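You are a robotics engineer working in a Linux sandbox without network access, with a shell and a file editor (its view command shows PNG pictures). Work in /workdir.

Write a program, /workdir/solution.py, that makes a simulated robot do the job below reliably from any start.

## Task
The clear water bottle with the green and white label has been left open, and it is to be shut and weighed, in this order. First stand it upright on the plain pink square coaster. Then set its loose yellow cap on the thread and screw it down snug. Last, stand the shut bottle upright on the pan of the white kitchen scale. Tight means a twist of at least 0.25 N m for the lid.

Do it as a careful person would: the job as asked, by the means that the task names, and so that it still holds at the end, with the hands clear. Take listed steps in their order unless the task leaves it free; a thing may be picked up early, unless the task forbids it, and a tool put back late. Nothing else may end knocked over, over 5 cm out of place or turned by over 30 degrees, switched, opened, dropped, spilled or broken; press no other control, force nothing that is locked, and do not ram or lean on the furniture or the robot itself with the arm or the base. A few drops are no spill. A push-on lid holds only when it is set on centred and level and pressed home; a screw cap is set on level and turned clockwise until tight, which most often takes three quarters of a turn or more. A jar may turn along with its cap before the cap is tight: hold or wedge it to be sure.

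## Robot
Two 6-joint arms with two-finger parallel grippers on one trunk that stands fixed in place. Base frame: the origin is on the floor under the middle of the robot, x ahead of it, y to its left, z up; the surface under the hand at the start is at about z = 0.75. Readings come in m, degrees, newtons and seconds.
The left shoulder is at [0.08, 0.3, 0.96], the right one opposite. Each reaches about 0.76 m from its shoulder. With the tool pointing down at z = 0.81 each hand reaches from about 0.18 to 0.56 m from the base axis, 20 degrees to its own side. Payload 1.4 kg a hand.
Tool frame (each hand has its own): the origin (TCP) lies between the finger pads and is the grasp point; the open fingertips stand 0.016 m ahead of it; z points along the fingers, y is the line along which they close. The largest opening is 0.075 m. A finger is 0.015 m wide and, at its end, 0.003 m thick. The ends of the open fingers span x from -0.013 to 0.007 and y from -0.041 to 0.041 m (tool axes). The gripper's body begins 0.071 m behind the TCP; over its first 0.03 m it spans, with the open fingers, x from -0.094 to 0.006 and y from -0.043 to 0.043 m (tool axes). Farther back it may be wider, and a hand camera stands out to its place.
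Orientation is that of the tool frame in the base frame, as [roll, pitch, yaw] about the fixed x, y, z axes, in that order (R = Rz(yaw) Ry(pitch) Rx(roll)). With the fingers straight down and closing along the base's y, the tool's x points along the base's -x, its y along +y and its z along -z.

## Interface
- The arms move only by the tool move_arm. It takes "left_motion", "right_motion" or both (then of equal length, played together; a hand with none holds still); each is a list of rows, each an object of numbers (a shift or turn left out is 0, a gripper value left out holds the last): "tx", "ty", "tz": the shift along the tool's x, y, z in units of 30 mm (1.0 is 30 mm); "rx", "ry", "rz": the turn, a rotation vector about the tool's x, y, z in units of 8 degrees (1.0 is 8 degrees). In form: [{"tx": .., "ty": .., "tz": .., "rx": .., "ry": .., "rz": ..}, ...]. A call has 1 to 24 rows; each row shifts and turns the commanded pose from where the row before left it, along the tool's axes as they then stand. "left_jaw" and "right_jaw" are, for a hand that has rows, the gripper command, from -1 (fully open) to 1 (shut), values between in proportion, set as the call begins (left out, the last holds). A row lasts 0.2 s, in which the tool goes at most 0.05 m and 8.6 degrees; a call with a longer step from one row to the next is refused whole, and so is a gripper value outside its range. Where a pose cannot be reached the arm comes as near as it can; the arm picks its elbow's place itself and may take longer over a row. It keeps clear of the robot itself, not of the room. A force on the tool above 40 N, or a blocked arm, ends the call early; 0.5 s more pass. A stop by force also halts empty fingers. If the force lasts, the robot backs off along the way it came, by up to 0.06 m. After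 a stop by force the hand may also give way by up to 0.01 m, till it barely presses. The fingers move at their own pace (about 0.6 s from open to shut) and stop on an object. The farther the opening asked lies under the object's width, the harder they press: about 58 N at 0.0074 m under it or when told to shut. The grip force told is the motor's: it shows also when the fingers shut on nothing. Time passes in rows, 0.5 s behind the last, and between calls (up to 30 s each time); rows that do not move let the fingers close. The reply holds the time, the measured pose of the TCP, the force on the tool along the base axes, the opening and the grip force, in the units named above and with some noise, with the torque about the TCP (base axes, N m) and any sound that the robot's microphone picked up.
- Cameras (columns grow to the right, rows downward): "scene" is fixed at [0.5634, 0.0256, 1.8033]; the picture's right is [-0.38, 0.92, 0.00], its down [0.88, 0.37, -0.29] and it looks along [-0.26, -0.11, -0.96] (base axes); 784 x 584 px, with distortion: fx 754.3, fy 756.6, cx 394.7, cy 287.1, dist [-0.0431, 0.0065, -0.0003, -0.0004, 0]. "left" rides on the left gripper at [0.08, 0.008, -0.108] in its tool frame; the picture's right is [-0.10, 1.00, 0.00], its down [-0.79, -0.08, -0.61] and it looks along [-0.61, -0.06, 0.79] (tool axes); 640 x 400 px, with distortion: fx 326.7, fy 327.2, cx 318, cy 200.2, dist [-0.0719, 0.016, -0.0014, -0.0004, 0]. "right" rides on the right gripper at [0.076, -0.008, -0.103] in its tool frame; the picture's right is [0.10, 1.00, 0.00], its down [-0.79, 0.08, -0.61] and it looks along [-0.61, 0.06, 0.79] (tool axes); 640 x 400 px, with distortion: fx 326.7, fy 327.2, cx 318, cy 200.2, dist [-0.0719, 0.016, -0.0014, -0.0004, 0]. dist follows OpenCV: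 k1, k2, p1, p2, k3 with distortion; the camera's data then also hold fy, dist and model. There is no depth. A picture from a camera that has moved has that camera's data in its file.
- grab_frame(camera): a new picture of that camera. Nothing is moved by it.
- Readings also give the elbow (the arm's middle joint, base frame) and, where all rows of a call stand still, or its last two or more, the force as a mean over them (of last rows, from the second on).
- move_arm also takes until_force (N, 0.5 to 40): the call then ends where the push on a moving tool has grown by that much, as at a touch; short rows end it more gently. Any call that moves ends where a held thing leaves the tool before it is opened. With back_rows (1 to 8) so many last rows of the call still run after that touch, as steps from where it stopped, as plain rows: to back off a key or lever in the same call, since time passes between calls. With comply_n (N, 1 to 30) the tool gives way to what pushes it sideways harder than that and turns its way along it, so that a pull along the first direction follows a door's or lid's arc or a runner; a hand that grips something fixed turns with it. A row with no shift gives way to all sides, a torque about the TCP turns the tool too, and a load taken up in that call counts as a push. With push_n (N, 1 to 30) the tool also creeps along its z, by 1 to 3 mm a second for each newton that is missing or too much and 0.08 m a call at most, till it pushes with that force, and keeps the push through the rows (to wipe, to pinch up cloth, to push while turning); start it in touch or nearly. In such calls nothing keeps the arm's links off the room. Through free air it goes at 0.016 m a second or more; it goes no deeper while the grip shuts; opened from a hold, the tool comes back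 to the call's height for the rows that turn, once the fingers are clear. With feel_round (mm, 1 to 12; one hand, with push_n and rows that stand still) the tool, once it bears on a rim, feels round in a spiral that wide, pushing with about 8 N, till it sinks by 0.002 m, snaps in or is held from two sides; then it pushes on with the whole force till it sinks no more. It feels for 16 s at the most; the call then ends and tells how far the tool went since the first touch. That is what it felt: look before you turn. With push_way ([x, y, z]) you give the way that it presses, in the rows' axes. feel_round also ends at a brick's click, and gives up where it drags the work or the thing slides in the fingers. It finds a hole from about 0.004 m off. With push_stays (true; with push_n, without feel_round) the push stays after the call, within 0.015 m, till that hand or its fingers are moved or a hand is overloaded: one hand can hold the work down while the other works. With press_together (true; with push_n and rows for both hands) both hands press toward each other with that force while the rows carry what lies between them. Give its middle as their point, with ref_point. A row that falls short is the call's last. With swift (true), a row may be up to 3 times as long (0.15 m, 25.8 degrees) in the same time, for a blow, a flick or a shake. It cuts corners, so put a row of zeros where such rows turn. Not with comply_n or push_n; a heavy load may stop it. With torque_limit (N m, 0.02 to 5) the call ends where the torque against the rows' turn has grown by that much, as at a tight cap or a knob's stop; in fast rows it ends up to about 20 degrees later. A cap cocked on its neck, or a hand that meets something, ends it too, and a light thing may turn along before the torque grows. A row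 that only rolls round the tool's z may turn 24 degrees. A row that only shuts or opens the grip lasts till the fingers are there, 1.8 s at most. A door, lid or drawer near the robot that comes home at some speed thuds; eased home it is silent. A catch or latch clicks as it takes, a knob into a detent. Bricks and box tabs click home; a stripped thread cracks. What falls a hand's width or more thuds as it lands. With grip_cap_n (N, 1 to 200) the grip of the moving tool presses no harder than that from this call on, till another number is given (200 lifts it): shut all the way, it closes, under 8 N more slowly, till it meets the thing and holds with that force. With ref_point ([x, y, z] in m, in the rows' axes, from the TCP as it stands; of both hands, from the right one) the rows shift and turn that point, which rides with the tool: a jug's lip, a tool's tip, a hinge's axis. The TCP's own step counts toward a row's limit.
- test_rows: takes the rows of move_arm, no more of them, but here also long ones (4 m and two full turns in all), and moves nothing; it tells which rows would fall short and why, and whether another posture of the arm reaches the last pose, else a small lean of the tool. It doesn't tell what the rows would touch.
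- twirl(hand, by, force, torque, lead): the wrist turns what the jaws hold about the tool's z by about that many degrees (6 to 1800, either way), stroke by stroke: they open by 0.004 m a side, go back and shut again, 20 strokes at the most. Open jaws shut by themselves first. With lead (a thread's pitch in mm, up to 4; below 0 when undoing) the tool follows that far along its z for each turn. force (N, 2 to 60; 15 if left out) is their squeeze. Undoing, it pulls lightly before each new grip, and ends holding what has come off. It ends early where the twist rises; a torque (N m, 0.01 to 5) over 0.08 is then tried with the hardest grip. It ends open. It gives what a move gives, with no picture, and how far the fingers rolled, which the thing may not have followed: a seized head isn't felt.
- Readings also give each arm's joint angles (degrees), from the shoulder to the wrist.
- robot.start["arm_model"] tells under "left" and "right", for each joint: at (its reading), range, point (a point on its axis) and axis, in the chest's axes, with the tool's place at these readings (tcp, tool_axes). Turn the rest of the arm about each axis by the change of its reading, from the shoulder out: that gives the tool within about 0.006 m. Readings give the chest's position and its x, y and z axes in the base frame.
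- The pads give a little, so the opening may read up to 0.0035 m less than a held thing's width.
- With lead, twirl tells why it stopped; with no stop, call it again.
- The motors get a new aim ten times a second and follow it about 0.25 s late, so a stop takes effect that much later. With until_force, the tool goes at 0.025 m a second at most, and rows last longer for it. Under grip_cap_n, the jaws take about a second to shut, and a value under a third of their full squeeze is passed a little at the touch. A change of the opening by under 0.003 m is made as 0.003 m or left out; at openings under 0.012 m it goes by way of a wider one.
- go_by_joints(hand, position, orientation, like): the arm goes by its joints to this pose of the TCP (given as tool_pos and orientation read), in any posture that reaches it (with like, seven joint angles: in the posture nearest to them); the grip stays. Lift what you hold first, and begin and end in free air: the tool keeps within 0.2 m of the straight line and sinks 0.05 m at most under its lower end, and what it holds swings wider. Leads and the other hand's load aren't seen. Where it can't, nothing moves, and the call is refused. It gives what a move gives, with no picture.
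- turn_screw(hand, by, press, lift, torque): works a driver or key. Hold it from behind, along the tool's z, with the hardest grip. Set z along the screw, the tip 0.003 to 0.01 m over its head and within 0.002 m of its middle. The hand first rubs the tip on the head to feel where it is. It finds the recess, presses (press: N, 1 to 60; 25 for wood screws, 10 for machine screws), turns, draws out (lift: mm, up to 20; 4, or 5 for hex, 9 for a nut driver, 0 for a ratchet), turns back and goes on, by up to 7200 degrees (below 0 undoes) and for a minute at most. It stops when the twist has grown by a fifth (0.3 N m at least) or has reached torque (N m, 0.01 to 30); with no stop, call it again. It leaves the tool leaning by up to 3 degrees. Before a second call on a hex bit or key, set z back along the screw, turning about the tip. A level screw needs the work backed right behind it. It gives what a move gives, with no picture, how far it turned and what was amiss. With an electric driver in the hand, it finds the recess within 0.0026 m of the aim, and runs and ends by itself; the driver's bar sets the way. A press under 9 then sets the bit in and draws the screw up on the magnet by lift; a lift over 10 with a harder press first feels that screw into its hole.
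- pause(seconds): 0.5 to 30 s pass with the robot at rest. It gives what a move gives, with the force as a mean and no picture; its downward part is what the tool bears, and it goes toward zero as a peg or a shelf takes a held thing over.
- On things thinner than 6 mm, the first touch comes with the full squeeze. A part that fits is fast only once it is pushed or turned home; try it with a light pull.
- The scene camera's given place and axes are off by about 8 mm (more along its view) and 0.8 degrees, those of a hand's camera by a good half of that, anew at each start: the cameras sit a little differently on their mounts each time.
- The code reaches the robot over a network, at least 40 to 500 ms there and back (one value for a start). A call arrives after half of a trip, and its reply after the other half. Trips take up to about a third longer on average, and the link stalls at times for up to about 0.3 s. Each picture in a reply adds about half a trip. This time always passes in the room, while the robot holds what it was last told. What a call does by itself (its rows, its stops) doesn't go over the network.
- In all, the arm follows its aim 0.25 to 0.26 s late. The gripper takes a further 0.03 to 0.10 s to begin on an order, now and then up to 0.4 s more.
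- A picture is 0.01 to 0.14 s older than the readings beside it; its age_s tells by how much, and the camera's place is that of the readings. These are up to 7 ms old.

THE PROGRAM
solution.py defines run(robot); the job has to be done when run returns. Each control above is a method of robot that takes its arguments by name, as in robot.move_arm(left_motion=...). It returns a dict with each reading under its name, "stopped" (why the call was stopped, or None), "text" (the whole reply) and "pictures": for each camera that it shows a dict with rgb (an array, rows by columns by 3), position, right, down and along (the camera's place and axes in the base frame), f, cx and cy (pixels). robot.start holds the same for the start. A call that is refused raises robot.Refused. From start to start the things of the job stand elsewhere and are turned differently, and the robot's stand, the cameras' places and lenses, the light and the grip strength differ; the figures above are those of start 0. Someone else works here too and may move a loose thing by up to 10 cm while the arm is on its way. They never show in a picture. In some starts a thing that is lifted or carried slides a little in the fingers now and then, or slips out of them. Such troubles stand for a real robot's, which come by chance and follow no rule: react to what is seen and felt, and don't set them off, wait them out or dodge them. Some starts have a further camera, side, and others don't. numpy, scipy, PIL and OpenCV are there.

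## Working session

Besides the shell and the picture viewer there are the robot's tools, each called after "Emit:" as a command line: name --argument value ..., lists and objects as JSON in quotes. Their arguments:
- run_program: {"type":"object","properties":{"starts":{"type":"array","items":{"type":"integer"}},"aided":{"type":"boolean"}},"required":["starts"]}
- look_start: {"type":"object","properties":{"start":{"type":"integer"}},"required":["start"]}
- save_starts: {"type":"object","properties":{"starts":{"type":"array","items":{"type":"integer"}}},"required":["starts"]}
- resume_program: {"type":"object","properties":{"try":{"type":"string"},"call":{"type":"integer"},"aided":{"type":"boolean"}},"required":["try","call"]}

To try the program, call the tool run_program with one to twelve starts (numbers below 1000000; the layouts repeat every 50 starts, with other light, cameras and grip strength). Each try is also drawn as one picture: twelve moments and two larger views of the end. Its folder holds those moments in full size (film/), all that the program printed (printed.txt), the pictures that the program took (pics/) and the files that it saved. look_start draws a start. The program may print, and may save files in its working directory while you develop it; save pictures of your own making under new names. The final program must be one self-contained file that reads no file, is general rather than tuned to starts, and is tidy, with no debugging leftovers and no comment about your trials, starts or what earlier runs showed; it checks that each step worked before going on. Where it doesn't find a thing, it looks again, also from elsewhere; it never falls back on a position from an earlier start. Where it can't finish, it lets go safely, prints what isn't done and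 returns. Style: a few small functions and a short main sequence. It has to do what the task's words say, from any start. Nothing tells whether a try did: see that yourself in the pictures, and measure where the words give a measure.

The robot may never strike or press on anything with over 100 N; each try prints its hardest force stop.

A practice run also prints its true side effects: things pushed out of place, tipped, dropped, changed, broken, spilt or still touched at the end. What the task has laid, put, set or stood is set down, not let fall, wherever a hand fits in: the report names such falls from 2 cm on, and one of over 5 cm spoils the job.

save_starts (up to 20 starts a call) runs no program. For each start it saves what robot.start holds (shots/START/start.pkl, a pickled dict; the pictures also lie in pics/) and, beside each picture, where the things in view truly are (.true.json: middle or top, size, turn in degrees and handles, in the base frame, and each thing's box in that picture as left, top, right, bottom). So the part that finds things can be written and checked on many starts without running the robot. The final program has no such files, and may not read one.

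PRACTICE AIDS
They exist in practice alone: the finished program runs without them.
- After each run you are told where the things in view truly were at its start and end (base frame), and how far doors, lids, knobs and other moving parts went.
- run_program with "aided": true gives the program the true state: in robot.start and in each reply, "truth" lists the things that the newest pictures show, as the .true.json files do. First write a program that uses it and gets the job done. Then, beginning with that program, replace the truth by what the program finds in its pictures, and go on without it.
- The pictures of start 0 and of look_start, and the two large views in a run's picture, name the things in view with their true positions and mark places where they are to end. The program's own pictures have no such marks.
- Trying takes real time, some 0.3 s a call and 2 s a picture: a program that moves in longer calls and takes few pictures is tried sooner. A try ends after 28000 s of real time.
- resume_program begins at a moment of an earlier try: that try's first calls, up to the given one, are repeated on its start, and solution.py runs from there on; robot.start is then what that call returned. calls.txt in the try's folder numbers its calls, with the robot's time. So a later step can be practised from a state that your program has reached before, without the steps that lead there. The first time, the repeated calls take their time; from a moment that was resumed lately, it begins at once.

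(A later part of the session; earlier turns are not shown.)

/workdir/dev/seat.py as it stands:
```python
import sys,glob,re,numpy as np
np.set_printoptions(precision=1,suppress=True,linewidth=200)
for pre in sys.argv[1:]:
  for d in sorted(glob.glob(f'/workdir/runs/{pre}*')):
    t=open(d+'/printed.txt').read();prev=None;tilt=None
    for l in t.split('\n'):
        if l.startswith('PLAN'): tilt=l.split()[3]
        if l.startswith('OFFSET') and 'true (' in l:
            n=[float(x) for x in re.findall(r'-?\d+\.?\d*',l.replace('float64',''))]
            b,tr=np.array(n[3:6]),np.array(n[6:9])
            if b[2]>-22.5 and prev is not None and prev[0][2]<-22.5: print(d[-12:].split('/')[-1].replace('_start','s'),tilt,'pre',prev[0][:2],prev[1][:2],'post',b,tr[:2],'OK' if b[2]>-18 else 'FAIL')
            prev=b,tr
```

Emit:
run_program --starts '[19,20,21,23,24,26]' --aided true

```text
start 19: the program ran to its end; ended at 305 s after 204 calls; force stops 0; side effects: none; picture: runs/033_start19/film.png
truly, at the start (base frame, m): water bottle middle [0.451, -0.022, 0.856], turned -49.0 degrees; pink pulp coaster middle [0.365, 0.203, 0.751], turned -157.0 degrees; kitchen scale pan top [0.498, -0.221, 0.768], turned -90.0 degrees; kitchen scale tare button middle [0.394, -0.276, 0.769], slid to -0.0 (shut 0.0, open 0.002); lid middle [0.48, 0.249, 0.756], turned -90.0 degrees; kitchen scale middle [0.48, -0.221, 0.759], turned -90.0 degrees; pink cards in an open sleeve middle [0.42, -0.55, 0.751], turned -90.0 degrees; middle bench drawer middle [0.528, 0.251, 0.63], slid to 0.0 (shut 0.0, open 0.36); rough cream art board middle [0.655, 0.26, 0.751], turned -88.0 degrees; right bench drawer middle [0.528, -0.364, 0.63], slid to 0.0 (shut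 0.0, open 0.36); blank art board middle [0.66, 0.41, 0.751], turned -92.0 degrees; sponge middle [0.65, 0.115, 0.766]; blue wave gift box lid middle [0.64, -0.59, 0.779], turned -88.0 degrees; blank art board middle [0.66, 0.56, 0.751], turned -87.0 degrees; blue wave gift box middle [0.64, -0.59, 0.77], turned -88.0 degrees
truly, at the end (base frame, m): water bottle middle [0.504, -0.222, 0.874], turned -52.0 degrees; pink pulp coaster middle [0.365, 0.203, 0.751], turned -157.0 degrees; kitchen scale pan top [0.498, -0.221, 0.768], turned -90.0 degrees; pink cards in an open sleeve middle [0.42, -0.55, 0.751], turned -90.0 degrees; lid middle [0.504, -0.222, 0.978], turned 29.0 degrees; kitchen scale tare button middle [0.394, -0.276, 0.769], slid to -0.0 (shut 0.0, open 0.002); kitchen scale middle [0.48, -0.221, 0.759], turned -90.0 degrees
truly, parts that move: kitchen scale tare button slides from 0 (shut) to 2 (open) mm: -0 at the start, -0 to -0 on the way, -0 at the end; middle bench drawer slides from 0 (shut) to 360 (open) mm: 0 at the start, 0 to 0 on the way, 0 at the end; right bench drawer slides from 0 (shut) to 360 (open) mm: 0 at the start, 0 to 0 on the way, 0 at the end
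0.1] gap 60.2 tz -0.01 [('wat', 0.875, 1, -52.0), ('lid', 0.978, 1, 29.0)]
     r t295 lag [-1.4 -0.5 -1.5] [-0.2  0.4  0.1] gap 75.1 tz -0.06 [('wat', 0.874, 0, -52.0), ('lid', 0.978, 0, 29.0)]
106 sc follow scale 0.55 d[ 0.4 -0.8  0. ] lean[0. 0.] err[17.5  6.9  0. ] tilt None
107 sc bottle_from_above cap 0.55 d[ 5.  -0.8 -0. ] lean[0. 0.] err[16.2  7.9 -2. ] tilt 0
MISS [-5.   0.8] [-6.  1.]
                                                                                                                                                                                                                                                                                                                                                                                                                                                                                                                                                                                                                                                                                                                                                                                                                                                                                                                                                                                                                                                                                                                                                                                                                                                                                                                                                                                                                                                                                                                                                                                                                                                                                                                                                                                                                                                                                                                                                                                                                                                                                  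                                                                                                  .

start 20: the program ran to its end; ended at 275 s after 190 calls; force stops 0; side effects: none; picture: runs/033_start20/film.png
truly, at the start (base frame, m): water bottle middle [0.615, 0.003, 0.856], turned -71.0 degrees; pink pulp coaster middle [0.444, 0.045, 0.751], turned -170.0 degrees; kitchen scale pan top [0.498, -0.3, 0.768], turned -90.0 degrees; kitchen scale tare button middle [0.394, -0.355, 0.769], slid to -0.0 (shut 0.0, open 0.002); kitchen scale middle [0.48, -0.3, 0.759], turned -90.0 degrees; lid middle [0.48, 0.17, 0.756], turned -90.0 degrees; pink cards in an open sleeve middle [0.42, -0.5, 0.751], turned -90.0 degrees; right bench drawer middle [0.528, -0.314, 0.63], slid to 0.0 (shut 0.0, open 0.36); middle bench drawer middle [0.528, 0.301, 0.63], slid to 0.0 (shut 0.0, open 0.36); rough cream art board middle [0.655, 0.31, 0.751], turned -88.0 degrees; sponge middle [0.65, 0.165, 0.766]; blank art board middle [0.66, 0.46, 0.751], turned -92.0 degrees; blue wave gift box lid middle [0.64, -0.54, 0.779], turned -88.0 degrees; blue wave gift box middle [0.64, -0.54, 0.77], turned -88.0 degrees; blank art board middle [0.66, 0.61, 0.751], turned -87.0 degrees
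truly, at the end (base frame, m): water bottle middle [0.488, -0.291, 0.874], turned -78.0 degrees; pink pulp coaster middle [0.444, 0.045, 0.751], turned -170.0 degrees; kitchen scale pan top [0.498, -0.3, 0.768], turned -90.0 degrees; lid middle [0.488, -0.291, 0.978], turned -13.0 degrees; pink cards in an open sleeve middle [0.42, -0.5, 0.751], turned -90.0 degrees; kitchen scale tare button middle [0.394, -0.355, 0.769], slid to -0.0 (shut 0.0, open 0.002); kitchen scale middle [0.48, -0.3, 0.759], turned -90.0 degrees
truly, parts that move: kitchen scale tare button slides from 0 (shut) to 2 (open) mm: -0 at the start, -0 to -0 on the way, -0 at the end; right bench drawer slides from 0 (shut) to 360 (open) mm: 0 at the start, 0 to 0 on the way, 0 at the end; middle bench drawer slides from 0 (shut) to 360 (open) mm: 0 at the start, 0 to 0 on the way, 0 at the end; sealer arm turns from -28 (shut) to 0 (open) degrees: -28 at the start, -28 to -28 on the way, -28 at the end; sealer timer dial turns from -60 (shut) to 60 (open) degrees: -60 at the start, -60 to -60 on the way, -60 at the end
0.1] gap 59.2 tz -0.07 [('wat', 0.875, 1, -78.0), ('lid', 0.979, 1, -13.0)]
     r t265 lag [-1.4  0.4 -1.5] [-0.   0.2  0.3] gap 75.1 tz 0.0 [('wat', 0.874, 0, -78.0), ('lid', 0.978, 0, -13.0)]
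 87 sc follow scale 0.61 d[1.3 0.1 0. ] lean[0. 0.] err[11.   8.4  0. ] tilt None
 88 sc bottle_from_above cap 0.72 d[-11.7   6.1  -0. ] lean[0. 0.] err[ 7.9  5.4 -2. ] tilt 0
MISS [11.7 -6.1] [10. -9.]
                                                                                                                                                                                                                                                                                                                                                                                                                                                                                                                                                                                                                                                                                                                                                                                                                                                                                                                                                                                                                                                                                                                                                                                                                                                                                                                                                                                                                                                                                                                                                                                                                                                                                                                                                                                                                                                                                                                                                                                                                                                                                                                                                                                    .

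start 21: the program ran to its end; ended at 306 s after 197 calls; force stops 0; side effects: none; picture: runs/033_start21/film.png
truly, at the start (base frame, m): water bottle middle [0.469, 0.123, 0.856], turned 155.0 degrees; pink pulp coaster middle [0.451, 0.251, 0.751], turned 90.0 degrees; kitchen scale pan top [0.498, -0.095, 0.768], turned -90.0 degrees; lid middle [0.48, 0.375, 0.756], turned -90.0 degrees; kitchen scale tare button middle [0.394, -0.15, 0.769], slid to -0.0 (shut 0.0, open 0.002); pink cards in an open sleeve middle [0.42, -0.5, 0.751], turned -90.0 degrees; kitchen scale middle [0.48, -0.095, 0.759], turned -90.0 degrees; rough cream art board middle [0.655, 0.31, 0.751], turned -88.0 degrees; sponge middle [0.65, 0.165, 0.766]; blank art board middle [0.66, 0.46, 0.751], turned -92.0 degrees; blue wave gift box lid middle [0.64, -0.54, 0.779], turned -88.0 degrees; blue wave gift box middle [0.64, -0.54, 0.77], turned -88.0 degrees; blank art board middle [0.66, 0.61, 0.751], turned -87.0 degrees
truly, at the end (base frame, m): water bottle middle [0.493, -0.093, 0.874], turned 130.0 degrees; pink pulp coaster middle [0.451, 0.251, 0.751], turned 90.0 degrees; kitchen scale pan top [0.498, -0.095, 0.768], turned -90.0 degrees; pink cards in an open sleeve middle [0.42, -0.5, 0.751], turned -90.0 degrees
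truly, parts that move: kitchen scale tare button slides from 0 (shut) to 2 (open) mm: -0 at the start, -0 to -0 on the way, -0 at the end; middle bench drawer slides from 0 (shut) to 360 (open) mm: 0 at the start, 0 to 0 on the way, 0 at the end
6  0.3] gap 58.7 tz -0.02 [('wat', 0.879, 1, 131.0), ('lid', 0.982, 1, -28.0)]
     r t295 lag [-1.3 -0.4  0.3] [-0.1  0.3  0.2] gap 74.7 tz 0.0 [('wat', 0.875, 0, 130.0), ('lid', 0.978, 0, -28.0)]
100 sc follow scale 0.74 d[-0. -0.  0.] lean[0. 0.] err[-0.  -8.4  0. ] tilt None
101 sc bottle_from_above cap 0.60 d[-6.4  2.1 -0. ] lean[0. 0.] err[-1.4 -8.3 -2. ] tilt 0
MISS [ 6.4 -2.1] [ 5. -2.]
                                                                                                                                                                                                                                                                                                                                                                                                                                                                                                                                                                                                                                                                                                                                                                                                                                                                                                                                                                                                                                                                                                                                                                                                                                                                                                                                                                                                                                                                                                                                                                                                                                                                                                                                                                                                                           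                                                                                                                                                                                                                                                                                                                                                         .

start 23: the program ran to its end; ended at 393 s after 222 calls; force stops 0; side effects: none; picture: runs/033_start23/film.png
truly, at the start (base frame, m): water bottle middle [0.658, -0.029, 0.856], turned 102.0 degrees; pink pulp coaster middle [0.51, 0.129, 0.751], turned -150.0 degrees; kitchen scale pan top [0.557, -0.25, 0.768], turned -90.0 degrees; kitchen scale tare button middle [0.453, -0.305, 0.769], slid to -0.0 (shut 0.0, open 0.002); kitchen scale middle [0.539, -0.25, 0.759], turned -90.0 degrees; lid middle [0.539, 0.22, 0.756], turned -90.0 degrees; pink cards in an open sleeve middle [0.42, -0.5, 0.751], turned -90.0 degrees; rough cream art board middle [0.655, 0.31, 0.751], turned -88.0 degrees; sponge middle [0.65, 0.165, 0.766]; blank art board middle [0.66, 0.46, 0.751], turned -92.0 degrees; blue wave gift box lid middle [0.64, -0.54, 0.779], turned -88.0 degrees; blue wave gift box middle [0.64, -0.54, 0.77], turned -88.0 degrees; blank art board middle [0.66, 0.61, 0.751], turned -87.0 degrees
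truly, at the end (base frame, m): water bottle middle [0.556, -0.244, 0.874], turned 82.0 degrees; pink pulp coaster middle [0.51, 0.129, 0.751], turned -149.0 degrees; kitchen scale pan top [0.557, -0.25, 0.768], turned -90.0 degrees; pink cards in an open sleeve middle [0.42, -0.5, 0.751], turned -90.0 degrees; kitchen scale tare button middle [0.453, -0.305, 0.769], slid to -0.0 (shut 0.0, open 0.002); lid middle [0.556, -0.244, 0.978], turned -38.0 degrees
truly, parts that move: kitchen scale tare button slides from 0 (shut) to 2 (open) mm: -0 at the start, -0 to -0 on the way, -0 at the end; sealer arm turns from -28 (shut) to 0 (open) degrees: -28 at the start, -28 to -28 on the way, -28 at the end; sealer timer dial turns from -60 (shut) to 60 (open) degrees: -60 at the start, -60 to -60 on the way, -60 at the end
4  0.3] gap 59.2 tz -0.02 [('wat', 0.878, 1, 82.0), ('lid', 0.982, 1, -39.0)]
     r t380 lag [-0.8 -0.6 -0.5] [-0.1  0.1  0.3] gap 75.1 tz -0.04 [('wat', 0.874, 0, 82.0), ('lid', 0.978, 0, -38.0)]
140 sc follow scale 0.69 d[-0. -0.  0.] lean[0. 0.] err[ 4.4 -4.3  0. ] tilt None
141 sc bottle_from_above cap 0.64 d[-2.1  3.6 -0. ] lean[0. 0.] err[ 3.3 -6.6 -2. ] tilt 0
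MISS [ 2.1 -3.6] [ 1. -6.]
                                                                                                                                                                                                                                                                                                                                                                                                                                                                                                                                                                                                                                                                                                                                                                                                                                                                                                                                                                                                                                                                                                                                                                                                                                                                                                                                                                                                                                                                                                                                                                                                                                                                                                                                                                                                                                                                                                                                                                                                                                                                                                                                                                                    .

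start 24: the program ran to its end; ended at 309 s after 197 calls; force stops 0; side effects: none; picture: runs/033_start24/film.png
truly, at the start (base frame, m): water bottle middle [0.624, -0.007, 0.856], turned -50.0 degrees; pink pulp coaster middle [0.438, 0.066, 0.751], turned 42.0 degrees; kitchen scale pan top [0.498, -0.279, 0.768], turned -90.0 degrees; kitchen scale tare button middle [0.394, -0.334, 0.769], slid to -0.0 (shut 0.0, open 0.002); kitchen scale middle [0.48, -0.279, 0.759], turned -90.0 degrees; lid middle [0.48, 0.191, 0.756], turned -90.0 degrees; pink cards in an open sleeve middle [0.42, -0.45, 0.751], turned -90.0 degrees; right bench drawer middle [0.528, -0.264, 0.63], slid to 0.0 (shut 0.0, open 0.36); sponge middle [0.65, 0.215, 0.766]; middle bench drawer middle [0.528, 0.351, 0.63], slid to 0.0 (shut 0.0, open 0.36); rough cream art board middle [0.655, 0.36, 0.751], turned -88.0 degrees; blue wave gift box lid middle [0.64, -0.49, 0.779], turned -88.0 degrees; blue wave gift box middle [0.64, -0.49, 0.77], turned -88.0 degrees; blank art board middle [0.66, 0.51, 0.751], turned -92.0 degrees
truly, at the end (base frame, m): water bottle middle [0.487, -0.272, 0.874], turned -47.0 degrees; pink pulp coaster middle [0.438, 0.066, 0.751], turned 41.0 degrees; kitchen scale pan top [0.498, -0.279, 0.768], turned -90.0 degrees; lid middle [0.487, -0.272, 0.978], turned -3.0 degrees; pink cards in an open sleeve middle [0.42, -0.45, 0.751], turned -90.0 degrees; kitchen scale tare button middle [0.394, -0.334, 0.769], slid to -0.0 (shut 0.0, open 0.002); kitchen scale middle [0.48, -0.279, 0.759], turned -90.0 degrees; blue wave gift box lid middle [0.64, -0.49, 0.779], turned -88.0 degrees
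truly, parts that move: kitchen scale tare button slides from 0 (shut) to 2 (open) mm: -0 at the start, -0 to -0 on the way, -0 at the end; right bench drawer slides from 0 (shut) to 360 (open) mm: 0 at the start, 0 to 0 on the way, 0 at the end; middle bench drawer slides from 0 (shut) to 360 (open) mm: 0 at the start, 0 to 0 on the way, 0 at the end; sealer arm turns from -28 (shut) to 0 (open) degrees: -28 at the start, -28 to -28 on the way, -28 at the end; sealer timer dial turns from -60 (shut) to 60 (open) degrees: -60 at the start, -60 to -60 on the way, -60 at the end
0.7 -0.2] gap 59.0 tz 0.02 [('wat', 0.875, 1, -47.0), ('lid', 0.979, 1, -3.0)]
     r t298 lag [-1.2  0.7 -3. ] [-0.   0.4 -0.3] gap 75.1 tz 0.04 [('wat', 0.875, 0, -47.0), ('lid', 0.978, 0, -3.0)]
 95 sc follow scale 0.57 d[0.7 2.3 0. ] lean[0. 0.] err[10.2 -7.3  0. ] tilt None
 96 sc bottle_from_above cap 0.69 d[-9.4  8.4 -0. ] lean[0. 0.] err[11.1 -8.2 -2. ] tilt 0
MISS [ 9.4 -8.4] [11. -7.]
                                                                                                                                                                                                                                                                                                                                                                                                                                                                                                                                                                                                                                                                                                                                                                                                                                                                                                                                                                                                                                                                                                                                                                                                                                                                                                                                                                                                                                                                          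                                                                                                                                                                                                                                                                                                                                                                                                                                                                                                                                                                                                                                                                                                          .

start 26: the program ran to its end; ended at 282 s after 193 calls; force stops 0; side effects: none; picture: runs/033_start26/film.png
truly, at the start (base frame, m): water bottle middle [0.44, -0.098, 0.856], turned -111.0 degrees; pink pulp coaster middle [0.505, 0.042, 0.751], turned 162.0 degrees; kitchen scale pan top [0.448, -0.284, 0.768], turned -90.0 degrees; kitchen scale middle [0.43, -0.284, 0.759], turned -90.0 degrees; kitchen scale tare button middle [0.344, -0.339, 0.769], slid to -0.0 (shut 0.0, open 0.002); lid middle [0.43, 0.186, 0.756], turned -90.0 degrees; pink cards in an open sleeve middle [0.37, -0.5, 0.751], turned -90.0 degrees; rough cream art board middle [0.605, 0.31, 0.751], turned -88.0 degrees; middle bench drawer middle [0.478, 0.301, 0.63], slid to 0.0 (shut 0.0, open 0.36); right bench drawer middle [0.478, -0.314, 0.63], slid to 0.0 (shut 0.0, open 0.36); sponge middle [0.6, 0.165, 0.766]; blank art board middle [0.61, 0.46, 0.751], turned -92.0 degrees; blue wave gift box lid middle [0.59, -0.54, 0.779], turned -88.0 degrees; blue wave gift box middle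 [0.59, -0.54, 0.77], turned -88.0 degrees; blank art board middle [0.61, 0.61, 0.751], turned -87.0 degrees; dish of rice paste middle [0.78, 0.34, 0.761], turned -90.0 degrees
truly, at the end (base frame, m): water bottle middle [0.444, -0.281, 0.874], turned -124.0 degrees; pink pulp coaster middle [0.505, 0.042, 0.751], turned 163.0 degrees; kitchen scale pan top [0.448, -0.284, 0.768], turned -90.0 degrees; lid middle [0.444, -0.281, 0.978], turned 4.0 degrees; pink cards in an open sleeve middle [0.37, -0.5, 0.751], turned -90.0 degrees; kitchen scale tare button middle [0.344, -0.339, 0.769], slid to -0.0 (shut 0.0, open 0.002); kitchen scale middle [0.43, -0.284, 0.759], turned -90.0 degrees; blue wave gift box lid middle [0.59, -0.54, 0.779], turned -88.0 degrees; blue wave gift box middle [0.59, -0.54, 0.77], turned -88.0 degrees
truly, parts that move: kitchen scale tare button slides from 0 (shut) to 2 (open) mm: -0 at the start, -0 to -0 on the way, -0 at the end; middle bench drawer slides from 0 (shut) to 360 (open) mm: 0 at the start, 0 to 0 on the way, 0 at the end; right bench drawer slides from 0 (shut) to 360 (open) mm: 0 at the start, 0 to 0 on the way, 0 at the end; sealer arm turns from -28 (shut) to 0 (open) degrees: -28 at the start, -28 to -28 on the way, -28 at the end; sealer timer dial turns from -60 (shut) to 60 (open) degrees: -60 at the start, -60 to -60 on the way, -60 at the end
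1 -0.9  0.5] gap 59.2 tz -0.02 [('wat', 0.875, 1, -124.0), ('lid', 0.978, 1, 4.0)]
     r t273 lag [-0.5 -0.6  0.4] [0.1 0.  0.2] gap 75.1 tz 0.0 [('wat', 0.874, 0, -124.0), ('lid', 0.978, 0, 4.0)]
 96 sc follow scale 0.59 d[2.1 1.5 0. ] lean[0. 0.] err[17.2  5.4  0. ] tilt None
 97 sc bottle_from_above cap 0.73 d[-4.2  0.4 -0. ] lean[0. 0.] err[14.9  1.3 -2. ] tilt 0
MISS [ 4.2 -0.4] [ 4. -3.]
                                                                                                                                                                                                                                                                                                                                                                                                                                                                                                                                                                                                                                                                                                                                                                                                                                                                                                                                                                                                                                                                                                                                                                                                                                                                                                                                                                                                                                                                                                                                                                                                                                                                                                                                                                                                                                                                                                                                                                                                                                                                                  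                                                                                                  .
```

```bash
cd /workdir; python3 dev/rep.py 033; python3 dev/seat.py 033
```

```text
== 033_start19
  @4 MISS [-83.3 221.7] [-86. 225.]
  @25 MISS [-6. -6.] [-12. -7.]
  @26 PLAN 57.6 5.0 30 60
  @35 NOTE slip -0.3 30.8
  @74 MISS [145.2 -411.7] [122. -432.]
  @107 MISS [-5. 0.8] [-6. 1.]
  offsets 4 ['[0.7 0. -25.5] T[0.  0.  -25.5]) 2 0)', '[-0.1 -0.4 -14.2] T[0.  0.  -14.5]) 0 0)'] regrips 8
  tz 10 14 13 7 11 9 9 8 13 11 11 0 11 12 4 9 9 13 6 9 9 11 12 12 22 38 53
  max tilt 2 lid 4 time 303.2
  low bottle:mouth=5 face_b:bottl=36 grasp_:label=36 follow:coast=33 bottle:cap=6 survey:bottl=40 follow:scale=11
== 033_start20
  @4 MISS [-172.9 44.6] [-171. 42.]
  @22 MISS [5.8 3.4] [3. 0.]
  @23 PLAN 42.0 -12.7 30 60
  @31 NOTE slip 0.6 30.5
  @61 MISS [53.4 -344.] [55. -344.]
  @88 MISS [11.7 -6.1] [10. -9.]
  offsets 3 ['[0.9 0.1 -26.4] T[0.8 1.2 -26.5]) 1 0)', '[-0. -0.2 -14.1] T[0.  0.  -14.5]) 0 0)'] regrips 8
  tz 12 9 10 12 8 11 12 10 9 9 10 11 9 11 12 14 12 9 7 11 9 11 7 11 14 34 53
  max tilt 1 lid 5 time 273.0
  low bottle:mouth=7 face_b:bottl=32 grasp_:label=32 follow:coast=34 bottle:cap=12 follow:scale=16
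== 033_start21
  @4 MISS [-15.9 125.2] [-18. 128.]
  @23 MISS [-1.8 -4.1] [-3. -2.]
  @24 PLAN 53.9 2.5 30 55.0
  @33 NOTE slip -6.9 30.5
  @77 MISS [40.3 -348.5] [44. -350.]
  @101 MISS [6.4 -2.1] [5. -2.]
  offsets 6 ['[0.1 -0.2 -27.2] T[-0.  -1.  -27.5]) 1 0)', '[0.5 -0.2 -14.4] T[-1.  0.  -14.5]) 0 0)'] regrips 8
  tz 11 13 15 9 16 14 18 4 14 13 13 20 14 12 11 14 13 7 9 13 10 1 24 46
  max tilt 2 lid 5 time 304.1
  low bottle:mouth=5 face_b:bottl=38 follow:coast=22 bottle:cap=6
== 033_start23
  @4 MISS [-150.9 161.1] [-148. 158.]
  @23 MISS [1. 3.9] [1. 3.]
  @24 PLAN 43.3 -10.8 30 55.0
  @32 NOTE slip -1.4 30.5
  @117 MISS [52.1 -382.7] [50. -377.]
  @141 MISS [2.1 -3.6] [1. -6.]
  offsets 14 ['[-0.1 0.3 -26.7] T[1.  0.2 -26.5]) 0 0)', '[-0.1 -0.1 -14.2] T[0.  0.  -14.5]) 0 0)'] regrips 8
  tz 14 14 14 8 10 14 9 6 13 10 16 14 -1 14 5 14 8 14 17 12 10 7 29 39 57
  max tilt 1 lid 5 time 389.8
  low bottle:mouth=4 face_b:bottl=37 follow:coast=23 bottle:cap=3 follow:scale=39
== 033_start24
  @4 MISS [-185.7 72.] [-186. 73.]
  @22 MISS [7. 4.6] [5. 6.]
  @23 PLAN 42.9 -11.3 30 60
  @31 NOTE slip 3.3 30.4
  @66 MISS [62.7 -343.9] [62. -340.]
  @96 MISS [9.4 -8.4] [11. -7.]
  offsets 4 ['[1.2 0.6 -27.6] T[0.2 -1.  -27.5]) 1 0)', '[-0.1 -0.2 -14.1] T[0.  0.  -14.5]) 0 0)'] regrips 8
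  tz 15 12 14 12 13 10 10 -4 9 7 10 12 11 11 9 6 4 9 7 8 11 11 10 3 22 38 47
  max tilt 2 lid 4 time 306.6
  low bottle:mouth=4 face_b:bottl=35 grasp_:label=42 follow:coast=38 bottle:cap=12 follow:scale=10
== 033_start26
  @4 MISS [70.7 144.1] [65. 140.]
  @22 MISS [-9.8 -2.3] [-13. -3.]
  @23 PLAN 36.6 -14.5 35 55.0
  @31 NOTE slip -3.1 30.5
  @71 MISS [-77.5 -334.7] [-71. -330.]
  @97 MISS [4.2 -0.4] [4. -3.]
  offsets 5 ['[1.5 0. -26.1] T[1.2 -0.7 -25.5]) 0 0)', '[0.3 0.3 -14.5] T[0.  0.  -14.5]) 0 0)'] regrips 8
  tz 14 13 15 15 13 11 14 11 14 13 13 12 12 11 11 7 13 10 13 13 17 18 33 48
  max tilt 1 lid 1 time 280.8
  low bottle:mouth=5 face_b:bottl=36 grasp_:label=36 follow:coast=42 bottle:cap=12 follow:scale=16
033s19 30 pre [0.7 0. ] [0. 0.] post [ -0.1  -0.4 -14.2] [0. 0.] OK
033s20 30 pre [0.9 0.1] [0.8 1.2] post [ -0.   -0.2 -14.1] [0. 0.] OK
033s21 30 pre [ 0.1 -0.2] [0. 0.] post [ -0.3  -0.4 -21.3] [-6.   0.3] FAIL
033s21 30 pre [ 0.1 -0.2] [-0. -1.] post [  0.5  -0.2 -14.4] [-1.  0.] OK
033s23 30 pre [ 0.7 -0.6] [ 1.2 -0.8] post [  1.1  -0.7 -20.5] [0. 0.] FAIL
033s23 30 pre [0.  0.6] [0.8 1.2] post [ -1.    0.8 -20.5] [-1.2  0.8] FAIL
033s23 30 pre [0.8 0.1] [2.  0.4] post [  0.2   0.3 -20.3] [-0.2  1. ] FAIL
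033s23 30 pre [-0.1  0.3] [1.  0.2] post [ -0.1  -0.1 -14.2] [0. 0.] OK
033s24 30 pre [1.2 0.6] [ 0.2 -1. ] post [ -0.1  -0.2 -14.1] [0. 0.] OK
033s26 35 pre [1.5 0. ] [ 1.2 -0.7] post [  0.3   0.3 -14.5] [0. 0.] OK
```

Emit:
run_program --starts '[29,30,31,33,34,35,36,38,39]' --aided true

```text
start 29: the program ran to its end; ended at 285 s after 198 calls; force stops 0; side effects: none; picture: runs/034_start29/film.png
truly, at the start (base frame, m): water bottle middle [0.454, -0.041, 0.856], turned -122.0 degrees; pink pulp coaster middle [0.494, 0.157, 0.751], turned 136.0 degrees; kitchen scale pan top [0.403, -0.2, 0.768], turned -90.0 degrees; lid middle [0.385, 0.27, 0.756], turned -90.0 degrees; kitchen scale tare button middle [0.299, -0.255, 0.769], slid to -0.0 (shut 0.0, open 0.002); kitchen scale middle [0.385, -0.2, 0.759], turned -90.0 degrees; pink cards in an open sleeve middle [0.42, -0.45, 0.751], turned -90.0 degrees; right bench drawer middle [0.528, -0.264, 0.63], slid to 0.0 (shut 0.0, open 0.36); middle bench drawer middle [0.528, 0.351, 0.63], slid to 0.0 (shut 0.0, open 0.36); sponge middle [0.65, 0.215, 0.766]; rough cream art board middle [0.655, 0.36, 0.751], turned -88.0 degrees; blue wave gift box lid middle [0.64, -0.49, 0.779], turned -88.0 degrees; blue wave gift box middle [0.64, -0.49, 0.77], turned -88.0 degrees; blank art board middle [0.66, 0.51, 0.751], turned -92.0 degrees
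truly, at the end (base frame, m): water bottle middle [0.399, -0.189, 0.874], turned -103.0 degrees; pink pulp coaster middle [0.494, 0.157, 0.751], turned 136.0 degrees; kitchen scale pan top [0.403, -0.2, 0.768], turned -90.0 degrees; pink cards in an open sleeve middle [0.42, -0.45, 0.751], turned -90.0 degrees; lid middle [0.399, -0.189, 0.978], turned 19.0 degrees; kitchen scale tare button middle [0.299, -0.255, 0.769], slid to -0.0 (shut 0.0, open 0.002); kitchen scale middle [0.385, -0.2, 0.759], turned -90.0 degrees
truly, parts that move: kitchen scale tare button slides from 0 (shut) to 2 (open) mm: -0 at the start, -0 to -0 on the way, -0 at the end; right bench drawer slides from 0 (shut) to 360 (open) mm: 0 at the start, 0 to 0 on the way, 0 at the end; middle bench drawer slides from 0 (shut) to 360 (open) mm: 0 at the start, 0 to 0 on the way, 0 at the end
.1] gap 57.8 tz 0.0 [('wat', 0.877, 2, -103.0), ('lid', 0.981, 2, 20.0)]
     r t274 lag [-0.7  0.4 -0.2] [-0.3  0.2 -0.3] gap 74.9 tz 0.01 [('wat', 0.875, 0, -103.0), ('lid', 0.978, 0, 19.0)]
 93 sc follow scale 0.60 d[-0.1 -0.5  0. ] lean[0. 0.] err[-6.8  8.4  0. ] tilt None
 94 sc bottle_from_above cap 0.68 d[-2.6  8.2 -0. ] lean[0. 0.] err[-5.3  6.1 -2. ] tilt 0
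MISS [ 2.6 -8.2] [  4. -11.]
                                                                                                                                                                                                                                                                                                                                                                                                                                                                                                                                                                                                                                                                                                                                                                                                                                                                                                                                                                                                                                                                                                                                                                                                                                                                                                                                                                                                                                                                                                                                                                                                                                                                                                                                                                                                                                                                                                                                                                                                                                                                                                                                                                                    .

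start 30: the program ran to its end; ended at 305 s after 205 calls; force stops 0; side effects: none; picture: runs/034_start30/film.png
truly, at the start (base frame, m): water bottle middle [0.428, -0.102, 0.856], turned -159.0 degrees; pink pulp coaster middle [0.548, 0.081, 0.751], turned 69.0 degrees; kitchen scale pan top [0.476, -0.25, 0.768], turned -90.0 degrees; kitchen scale tare button middle [0.372, -0.305, 0.769], slid to -0.0 (shut 0.0, open 0.002); kitchen scale middle [0.458, -0.25, 0.759], turned -90.0 degrees; lid middle [0.458, 0.22, 0.756], turned -90.0 degrees; pink cards in an open sleeve middle [0.47, -0.5, 0.751], turned -90.0 degrees; right bench drawer middle [0.578, -0.314, 0.63], slid to 0.0 (shut 0.0, open 0.36); middle bench drawer middle [0.578, 0.301, 0.63], slid to 0.0 (shut 0.0, open 0.36); rough cream art board middle [0.705, 0.31, 0.751], turned -88.0 degrees; sponge middle [0.7, 0.165, 0.766]; blank art board middle [0.71, 0.46, 0.751], turned -92.0 degrees; blue wave gift box lid middle [0.69, -0.54, 0.779], turned -88.0 degrees; blue wave gift box middle [0.69, -0.54, 0.77], turned -88.0 degrees
truly, at the end (base frame, m): water bottle middle [0.47, -0.247, 0.874], turned 178.0 degrees; pink pulp coaster middle [0.548, 0.081, 0.751], turned 70.0 degrees; kitchen scale pan top [0.476, -0.25, 0.768], turned -90.0 degrees; lid middle [0.47, -0.247, 0.978], turned -5.0 degrees; kitchen scale tare button middle [0.372, -0.305, 0.769], slid to -0.0 (shut 0.0, open 0.002); pink cards in an open sleeve middle [0.47, -0.5, 0.751], turned -90.0 degrees; kitchen scale middle [0.458, -0.25, 0.759], turned -90.0 degrees
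truly, parts that move: kitchen scale tare button slides from 0 (shut) to 2 (open) mm: -0 at the start, -0 to -0 on the way, -0 at the end; right bench drawer slides from 0 (shut) to 360 (open) mm: 0 at the start, 0 to 0 on the way, 0 at the end; middle bench drawer slides from 0 (shut) to 360 (open) mm: 0 at the start, 0 to 0 on the way, 0 at the end
 60.1 tz -0.07 [('wat', 0.877, 1, 178.0), ('lid', 0.98, 1, -5.0)]
     r t296 lag [-1.8  0.1 -3.4] [ 0.1  0.7 -0. ] gap 75.0 tz -0.02 [('wat', 0.874, 0, 178.0), ('lid', 0.978, 0, -5.0)]
107 sc follow scale 0.60 d[-1.6  0.7  0. ] lean[0. 0.] err[-10.7   1.    0. ] tilt None
108 sc bottle_from_above cap 0.68 d[-11.2   3.2  -0. ] lean[0. 0.] err[-14.2   0.6  -2. ] tilt 0
MISS [11.2 -3.2] [ 6. -3.]
                                                                                                                                                                                                                                                                                                                                                                                                                                                                                                                                                                                                                                                                                                                                                                                                                                                                                                                                                                                                                                                                                                                                                                                                                                                                                                                                                                                                                                                                                                                                                                                                                                                                                                                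                                                                                                                                                                                                                                                                                                                                                                                                                                                                    .

start 31: the program ran to its end; ended at 308 s after 202 calls; force stops 0; side effects: none; picture: runs/034_start31/film.png
truly, at the start (base frame, m): water bottle middle [0.418, -0.09, 0.856], turned 71.0 degrees; pink pulp coaster middle [0.49, 0.059, 0.751], turned -20.0 degrees; kitchen scale pan top [0.448, -0.3, 0.768], turned -90.0 degrees; kitchen scale middle [0.43, -0.3, 0.759], turned -90.0 degrees; kitchen scale tare button middle [0.344, -0.355, 0.769], slid to -0.0 (shut 0.0, open 0.002); lid middle [0.43, 0.17, 0.756], turned -90.0 degrees; pink cards in an open sleeve middle [0.47, -0.55, 0.751], turned -90.0 degrees; middle bench drawer middle [0.578, 0.251, 0.63], slid to 0.0 (shut 0.0, open 0.36); right bench drawer middle [0.578, -0.364, 0.63], slid to 0.0 (shut 0.0, open 0.36); rough cream art board middle [0.705, 0.26, 0.751], turned -88.0 degrees; blank art board middle [0.71, 0.41, 0.751], turned -92.0 degrees; sponge middle [0.7, 0.115, 0.766]; blue wave gift box lid middle [0.69, -0.59, 0.779], turned -88.0 degrees; blue wave gift box middle [0.69, -0.59, 0.77], turned -88.0 degrees; blank art board middle [0.71, 0.56, 0.751], turned -87.0 degrees
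truly, at the end (base frame, m): water bottle middle [0.446, -0.291, 0.874], turned 51.0 degrees; pink pulp coaster middle [0.49, 0.059, 0.751], turned -20.0 degrees; kitchen scale pan top [0.448, -0.3, 0.768], turned -90.0 degrees; lid middle [0.446, -0.291, 0.978], turned -9.0 degrees; kitchen scale tare button middle [0.344, -0.355, 0.769], slid to -0.0 (shut 0.0, open 0.002); pink cards in an open sleeve middle [0.47, -0.55, 0.751], turned -90.0 degrees; kitchen scale middle [0.43, -0.3, 0.759], turned -90.0 degrees
truly, parts that move: kitchen scale tare button slides from 0 (shut) to 2 (open) mm: -0 at the start, -0 to -0 on the way, -0 at the end; middle bench drawer slides from 0 (shut) to 360 (open) mm: 0 at the start, 0 to 0 on the way, 0 at the end; right bench drawer slides from 0 (shut) to 360 (open) mm: 0 at the start, 0 to 0 on the way, 0 at the end
-0.1  0.1] gap 59.2 tz -0.06 [('wat', 0.877, 2, 51.0), ('lid', 0.981, 2, -9.0)]
     r t297 lag [-2.6  0.2 -2.8] [-0.   0.4 -0. ] gap 75.0 tz 0.03 [('wat', 0.875, 0, 51.0), ('lid', 0.978, 0, -9.0)]
 93 sc follow scale 0.73 d[-0. -0.  0.] lean[0. 0.] err[ 4.6 12.4  0. ] tilt None
 94 sc bottle_from_above cap 0.68 d[-2.8  5.9 -0. ] lean[0. 0.] err[ 3.9  9.2 -2. ] tilt 0
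MISS [ 2.8 -5.9] [ 2. -9.]
                                                                                                                                                                                                                                                                                                                                                                                                                                                                                                                                                                                                                                                                                                                                                                                                                                                                                                                                                                                                                                                                                                                                                                                                                                                                                                                                                                                                                                                                                                                                                                                                                                                                                                                                                                                                                                                                                                                                                                                                                                                                                                                                                                                    .

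start 33: the program ran to its end; ended at 268 s after 195 calls; force stops 0; side effects: none; picture: runs/034_start33/film.png
truly, at the start (base frame, m): water bottle middle [0.594, -0.086, 0.856], turned 148.0 degrees; pink pulp coaster middle [0.44, 0.031, 0.751], turned 60.0 degrees; kitchen scale pan top [0.457, -0.25, 0.768], turned -90.0 degrees; kitchen scale tare button middle [0.353, -0.305, 0.769], slid to -0.0 (shut 0.0, open 0.002); kitchen scale middle [0.439, -0.25, 0.759], turned -90.0 degrees; lid middle [0.439, 0.22, 0.756], turned -90.0 degrees; pink cards in an open sleeve middle [0.42, -0.5, 0.751], turned -90.0 degrees; rough cream art board middle [0.655, 0.31, 0.751], turned -88.0 degrees; sponge middle [0.65, 0.165, 0.766]; blank art board middle [0.66, 0.46, 0.751], turned -92.0 degrees; blue wave gift box lid middle [0.64, -0.54, 0.779], turned -88.0 degrees; blue wave gift box middle [0.64, -0.54, 0.77], turned -88.0 degrees; blank art board middle [0.66, 0.61, 0.751], turned -87.0 degrees
truly, at the end (base frame, m): water bottle middle [0.474, -0.242, 0.874], turned 165.0 degrees; pink pulp coaster middle [0.44, 0.031, 0.751], turned 60.0 degrees; kitchen scale pan top [0.457, -0.25, 0.768], turned -90.0 degrees; pink cards in an open sleeve middle [0.42, -0.5, 0.751], turned -90.0 degrees; lid middle [0.474, -0.242, 0.978], turned 3.0 degrees; kitchen scale tare button middle [0.353, -0.305, 0.769], slid to -0.0 (shut 0.0, open 0.002); kitchen scale middle [0.439, -0.25, 0.759], turned -90.0 degrees
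truly, parts that move: kitchen scale tare button slides from 0 (shut) to 2 (open) mm: -0 at the start, -0 to -0 on the way, -0 at the end; middle bench drawer slides from 0 (shut) to 360 (open) mm: 0 at the start, 0 to 0 on the way, 0 at the end
0. ] gap 58.9 tz 0.03 [('wat', 0.876, 5, 165.0), ('lid', 0.979, 5, 4.0)]
     r t259 lag [-0.4 -0.2 -1. ] [ 0.1  0.5 -0.1] gap 74.9 tz 0.07 [('wat', 0.875, 1, 165.0), ('lid', 0.978, 1, 3.0)]
 90 sc follow scale 0.74 d[-0.1 -0.   0. ] lean[0. 0.] err[ 8.9 -9.4  0. ] tilt None
 91 sc bottle_from_above cap 0.69 d[15.  10.1 -0. ] lean[0. 0.] err[ 6.9 -7.3 -2. ] tilt 0
MISS [-15.  -10.1] [-17.  -8.]
                                                                                                                                                                                                                                                                                                                                                                                                                                                                                                                                                                                                                                                                                                                                                                                                                                                                                                                                                                                                                                                                                                                                                                                                                                                                                                                                                                                                                                                                                                                                                                                                                                                                                                                                                                                                                           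                                                                                                                                                                                                                                                                                                                                                         .

start 34: the program ran to its end; ended at 311 s after 203 calls; force stops 0; side effects: none; picture: runs/034_start34/film.png
truly, at the start (base frame, m): water bottle middle [0.626, -0.011, 0.856], turned -53.0 degrees; pink pulp coaster middle [0.449, 0.192, 0.751], turned 40.0 degrees; kitchen scale pan top [0.577, -0.2, 0.768], turned -90.0 degrees; kitchen scale tare button middle [0.473, -0.255, 0.769], slid to -0.0 (shut 0.0, open 0.002); lid middle [0.559, 0.27, 0.756], turned -90.0 degrees; pink cards in an open sleeve middle [0.47, -0.45, 0.751], turned -90.0 degrees; kitchen scale middle [0.559, -0.2, 0.759], turned -90.0 degrees; right bench drawer middle [0.578, -0.264, 0.63], slid to 0.0 (shut 0.0, open 0.36); middle bench drawer middle [0.578, 0.351, 0.63], slid to 0.0 (shut 0.0, open 0.36); sponge middle [0.7, 0.215, 0.766]; rough cream art board middle [0.705, 0.36, 0.751], turned -88.0 degrees; blue wave gift box lid middle [0.69, -0.49, 0.779], turned -88.0 degrees; blue wave gift box middle [0.69, -0.49, 0.77], turned -88.0 degrees; blank art board middle [0.71, 0.51, 0.751], turned -92.0 degrees
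truly, at the end (base frame, m): water bottle middle [0.564, -0.198, 0.874], turned -67.0 degrees; pink pulp coaster middle [0.449, 0.192, 0.751], turned 40.0 degrees; kitchen scale pan top [0.577, -0.2, 0.768], turned -90.0 degrees; pink cards in an open sleeve middle [0.47, -0.45, 0.751], turned -90.0 degrees; kitchen scale tare button middle [0.473, -0.255, 0.769], slid to -0.0 (shut 0.0, open 0.002); lid middle [0.564, -0.198, 0.978], turned -9.0 degrees
truly, parts that move: kitchen scale tare button slides from 0 (shut) to 2 (open) mm: -0 at the start, -0 to -0 on the way, -0 at the end; right bench drawer slides from 0 (shut) to 360 (open) mm: 0 at the start, 0 to 0 on the way, 0 at the end; middle bench drawer slides from 0 (shut) to 360 (open) mm: 0 at the start, 0 to 0 on the way, 0 at the end; sealer arm turns from -28 (shut) to 0 (open) degrees: -28 at the start, -28 to -28 on the way, -28 at the end; sealer timer dial turns from -60 (shut) to 60 (open) degrees: -60 at the start, -60 to -60 on the way, -60 at the end
 58.5 tz 0.01 [('wat', 0.881, 0, -67.0), ('lid', 0.985, 0, -9.0)]
     r t300 lag [-2.8 -1.1 -0.8] [-0.3  0.4  0.4] gap 75.0 tz -0.05 [('wat', 0.874, 0, -67.0), ('lid', 0.978, 0, -9.0)]
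102 sc follow scale 0.53 d[-1.1  2.8  0. ] lean[0. 0.] err[-10.5  10.8   0. ] tilt None
103 sc bottle_from_above cap 0.56 d[-16.5   2.3  -0. ] lean[0. 0.] err[-12.9   8.3  -2. ] tilt 0
MISS [16.5 -2.3] [13. -2.]
                                                                                                                                                                                                                                                                                                                                                                                                                                                                                                                                                                                                                                                                                                                                                                                                                                                                                                                                                                                                                                                                                                                                                                                                                                                                                                                                                                                                                                                                                                                                                                                                                                                                                                                                                                                                                                                                                                                                                                                                                                                                                                                                                                                    .

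start 35: the program ran to its end; ended at 292 s after 193 calls; force stops 0; side effects: none; picture: runs/034_start35/film.png
truly, at the start (base frame, m): water bottle middle [0.64, -0.144, 0.856], turned 145.0 degrees; pink pulp coaster middle [0.446, -0.049, 0.751], turned -38.0 degrees; kitchen scale pan top [0.503, -0.3, 0.768], turned -90.0 degrees; kitchen scale tare button middle [0.399, -0.355, 0.769], slid to -0.0 (shut 0.0, open 0.002); kitchen scale middle [0.485, -0.3, 0.759], turned -90.0 degrees; lid middle [0.485, 0.17, 0.756], turned -90.0 degrees; pink cards in an open sleeve middle [0.47, -0.55, 0.751], turned -90.0 degrees; middle bench drawer middle [0.578, 0.251, 0.63], slid to 0.0 (shut 0.0, open 0.36); right bench drawer middle [0.578, -0.364, 0.63], slid to 0.0 (shut 0.0, open 0.36); rough cream art board middle [0.705, 0.26, 0.751], turned -88.0 degrees; blank art board middle [0.71, 0.41, 0.751], turned -92.0 degrees; sponge middle [0.7, 0.115, 0.766]; blue wave gift box lid middle [0.69, -0.59, 0.779], turned -88.0 degrees; blank art board middle [0.71, 0.56, 0.751], turned -87.0 degrees; blue wave gift box middle [0.69, -0.59, 0.77], turned -88.0 degrees
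truly, at the end (base frame, m): water bottle middle [0.504, -0.298, 0.874], turned 144.0 degrees; pink pulp coaster middle [0.446, -0.049, 0.751], turned -38.0 degrees; kitchen scale pan top [0.503, -0.3, 0.768], turned -90.0 degrees; lid middle [0.504, -0.298, 0.978], turned -16.0 degrees; kitchen scale tare button middle [0.399, -0.355, 0.769], slid to -0.0 (shut 0.0, open 0.002); pink cards in an open sleeve middle [0.47, -0.55, 0.751], turned -90.0 degrees; kitchen scale middle [0.485, -0.3, 0.759], turned -90.0 degrees
truly, parts that move: kitchen scale tare button slides from 0 (shut) to 2 (open) mm: -0 at the start, -0 to -0 on the way, -0 at the end; middle bench drawer slides from 0 (shut) to 360 (open) mm: 0 at the start, 0 to 0 on the way, 0 at the end; right bench drawer slides from 0 (shut) to 360 (open) mm: 0 at the start, 0 to 0 on the way, 0 at the end
p 59.5 tz 0.01 [('wat', 0.875, 1, 144.0), ('lid', 0.978, 1, -16.0)]
     r t282 lag [-1.   0.  -1.7] [-0.1  0.2  0.1] gap 74.6 tz -0.02 [('wat', 0.874, 0, 144.0), ('lid', 0.978, 0, -16.0)]
 88 sc follow scale 0.73 d[-0.  -0.1  0. ] lean[0. 0.] err[  5.1 -14.6   0. ] tilt None
 89 sc bottle_from_above cap 0.69 d[-0.4  3.5 -0. ] lean[0. 0.] err[  3.7 -13.   -2. ] tilt 0
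MISS [ 0.4 -3.5] [-1. -2.]
                                                                                                                                                                                                                                                                                                                                                                                                                                                                                                                                                                                                                                                                                                                                                                                                                                                                                                                                                                                                                                                                                                                                                                                                                                                                                                                                                                                                                                                                                                                                                                                                                                                                                                                                                                                                                                                                                                                                                                                                                                                                                                                                                                                    .

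start 36: the program ran to its end; ended at 269 s after 197 calls; force stops 0; side effects: none; picture: runs/034_start36/film.png
truly, at the start (base frame, m): water bottle middle [0.664, -0.02, 0.856], turned -18.0 degrees; pink pulp coaster middle [0.462, 0.136, 0.751], turned -81.0 degrees; kitchen scale pan top [0.448, -0.21, 0.768], turned -90.0 degrees; kitchen scale tare button middle [0.344, -0.265, 0.769], slid to -0.0 (shut 0.0, open 0.002); lid middle [0.43, 0.26, 0.756], turned -90.0 degrees; kitchen scale middle [0.43, -0.21, 0.759], turned -90.0 degrees; pink cards in an open sleeve middle [0.37, -0.5, 0.751], turned -90.0 degrees; rough cream art board middle [0.605, 0.31, 0.751], turned -88.0 degrees; sponge middle [0.6, 0.165, 0.766]; blank art board middle [0.61, 0.46, 0.751], turned -92.0 degrees; blue wave gift box lid middle [0.59, -0.54, 0.779], turned -88.0 degrees; blue wave gift box middle [0.59, -0.54, 0.77], turned -88.0 degrees; blank art board middle [0.61, 0.61, 0.751], turned -87.0 degrees; rinsing bowl middle [0.78, 0.18, 0.784], turned -90.0 degrees
truly, at the end (base frame, m): water bottle middle [0.451, -0.208, 0.874], turned 6.0 degrees; pink pulp coaster middle [0.462, 0.136, 0.751], turned -81.0 degrees; kitchen scale pan top [0.448, -0.21, 0.768], turned -90.0 degrees; pink cards in an open sleeve middle [0.37, -0.5, 0.751], turned -90.0 degrees; lid middle [0.451, -0.208, 0.978], turned 5.0 degrees; kitchen scale tare button middle [0.344, -0.265, 0.769], slid to -0.0 (shut 0.0, open 0.002); blue wave gift box lid middle [0.59, -0.54, 0.779], turned -88.0 degrees; blue wave gift box middle [0.59, -0.54, 0.77], turned -88.0 degrees; kitchen scale middle [0.43, -0.21, 0.759], turned -90.0 degrees
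truly, parts that move: kitchen scale tare button slides from 0 (shut) to 2 (open) mm: -0 at the start, -0 to -0 on the way, -0 at the end; water mister trigger turns from 0 (shut) to 20 (open) degrees: -0 at the start, -0 to -0 on the way, -0 at the end; sealer arm turns from -28 (shut) to 0 (open) degrees: -28 at the start, -28 to -28 on the way, -28 at the end
  0.1 0.2] gap 59.2 tz -0.11 [('wat', 0.876, 1, 6.0), ('lid', 0.979, 1, 5.0)]
     r t259 lag [-3.2 -0.1 -2.7] [ 0.1  0.4 -0.1] gap 74.9 tz -0.02 [('wat', 0.874, 0, 6.0), ('lid', 0.978, 0, 5.0)]
 89 sc follow scale 0.68 d[-1.3 -0.3  0. ] lean[0. 0.] err[-2.  -4.2  0. ] tilt None
 90 sc bottle_from_above cap 0.65 d[ 2.9  0.9 -0. ] lean[0. 0.] err[-0.8 -5.  -2. ] tilt 0
MISS [-2.9 -0.9] [-3. -2.]
                                                                                                                                                                                                                                                                                                                                                                                                                                                                                                                                                                                                                                                                                                                                                                                                                                                                                                                                                                                                                                                                                                                                                                                                                                                                                                                                                                                                                                                                                                                                                                                                                                                                                                    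                                                                                                                                                                                                                                                                                                                                                                                                                                                                                .

start 38: the program ran to its end; ended at 359 s after 224 calls; force stops 0; side effects: none; picture: runs/034_start38/film.png
truly, at the start (base frame, m): water bottle middle [0.456, 0.006, 0.856], turned 127.0 degrees; pink pulp coaster middle [0.518, 0.148, 0.751], turned -146.0 degrees; kitchen scale pan top [0.498, -0.21, 0.768], turned -90.0 degrees; kitchen scale tare button middle [0.394, -0.265, 0.769], slid to -0.0 (shut 0.0, open 0.002); lid middle [0.48, 0.26, 0.756], turned -90.0 degrees; kitchen scale middle [0.48, -0.21, 0.759], turned -90.0 degrees; pink cards in an open sleeve middle [0.42, -0.5, 0.751], turned -90.0 degrees; rough cream art board middle [0.655, 0.31, 0.751], turned -88.0 degrees; sponge middle [0.65, 0.165, 0.766]; blank art board middle [0.66, 0.46, 0.751], turned -92.0 degrees; blue wave gift box lid middle [0.64, -0.54, 0.779], turned -88.0 degrees; blue wave gift box middle [0.64, -0.54, 0.77], turned -88.0 degrees; blank art board middle [0.66, 0.61, 0.751], turned -87.0 degrees
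truly, at the end (base frame, m): water bottle middle [0.521, 0.146, 0.858], turned 132.0 degrees; pink pulp coaster middle [0.518, 0.148, 0.751], turned -146.0 degrees; kitchen scale pan top [0.498, -0.21, 0.768], turned -90.0 degrees; pink cards in an open sleeve middle [0.42, -0.5, 0.751], turned -90.0 degrees; kitchen scale tare button middle [0.394, -0.265, 0.769], slid to -0.0 (shut 0.0, open 0.002); kitchen scale middle [0.48, -0.21, 0.759], turned -90.0 degrees; blue wave gift box lid middle [0.64, -0.54, 0.779], turned -88.0 degrees; lid middle [0.521, 0.146, 0.962], turned 0.0 degrees
truly, parts that move: kitchen scale tare button slides from 0 (shut) to 2 (open) mm: -0 at the start, -0 to -0 on the way, -0 at the end; middle bench drawer slides from 0 (shut) to 360 (open) mm: 0 at the start, 0 to 0 on the way, 0 at the end
79 ri face_bottle bottle 0.31 d[58.4 73.3 17.1] lean[8.  4.9] err[56.  92.8 15.6] tilt 0
Trouble: the bottle has been moved
     l t349 lag [-0.6 -0.1 -0.2] [0.1 0.3 0.2] gap 75.0 tz 0.03 [('wat', 0.858, 0, 132.0), ('lid', 0.962, 0, 0.0)]
     r t352 lag [-0.4  0.2 -3.7] [-0.7  0.3 -0.2] gap 74.6 tz -0.03 [('wat', 0.858, 0, 132.0), ('lid', 0.962, 0, 0.0)]
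Not done: stand the bottle on the scale
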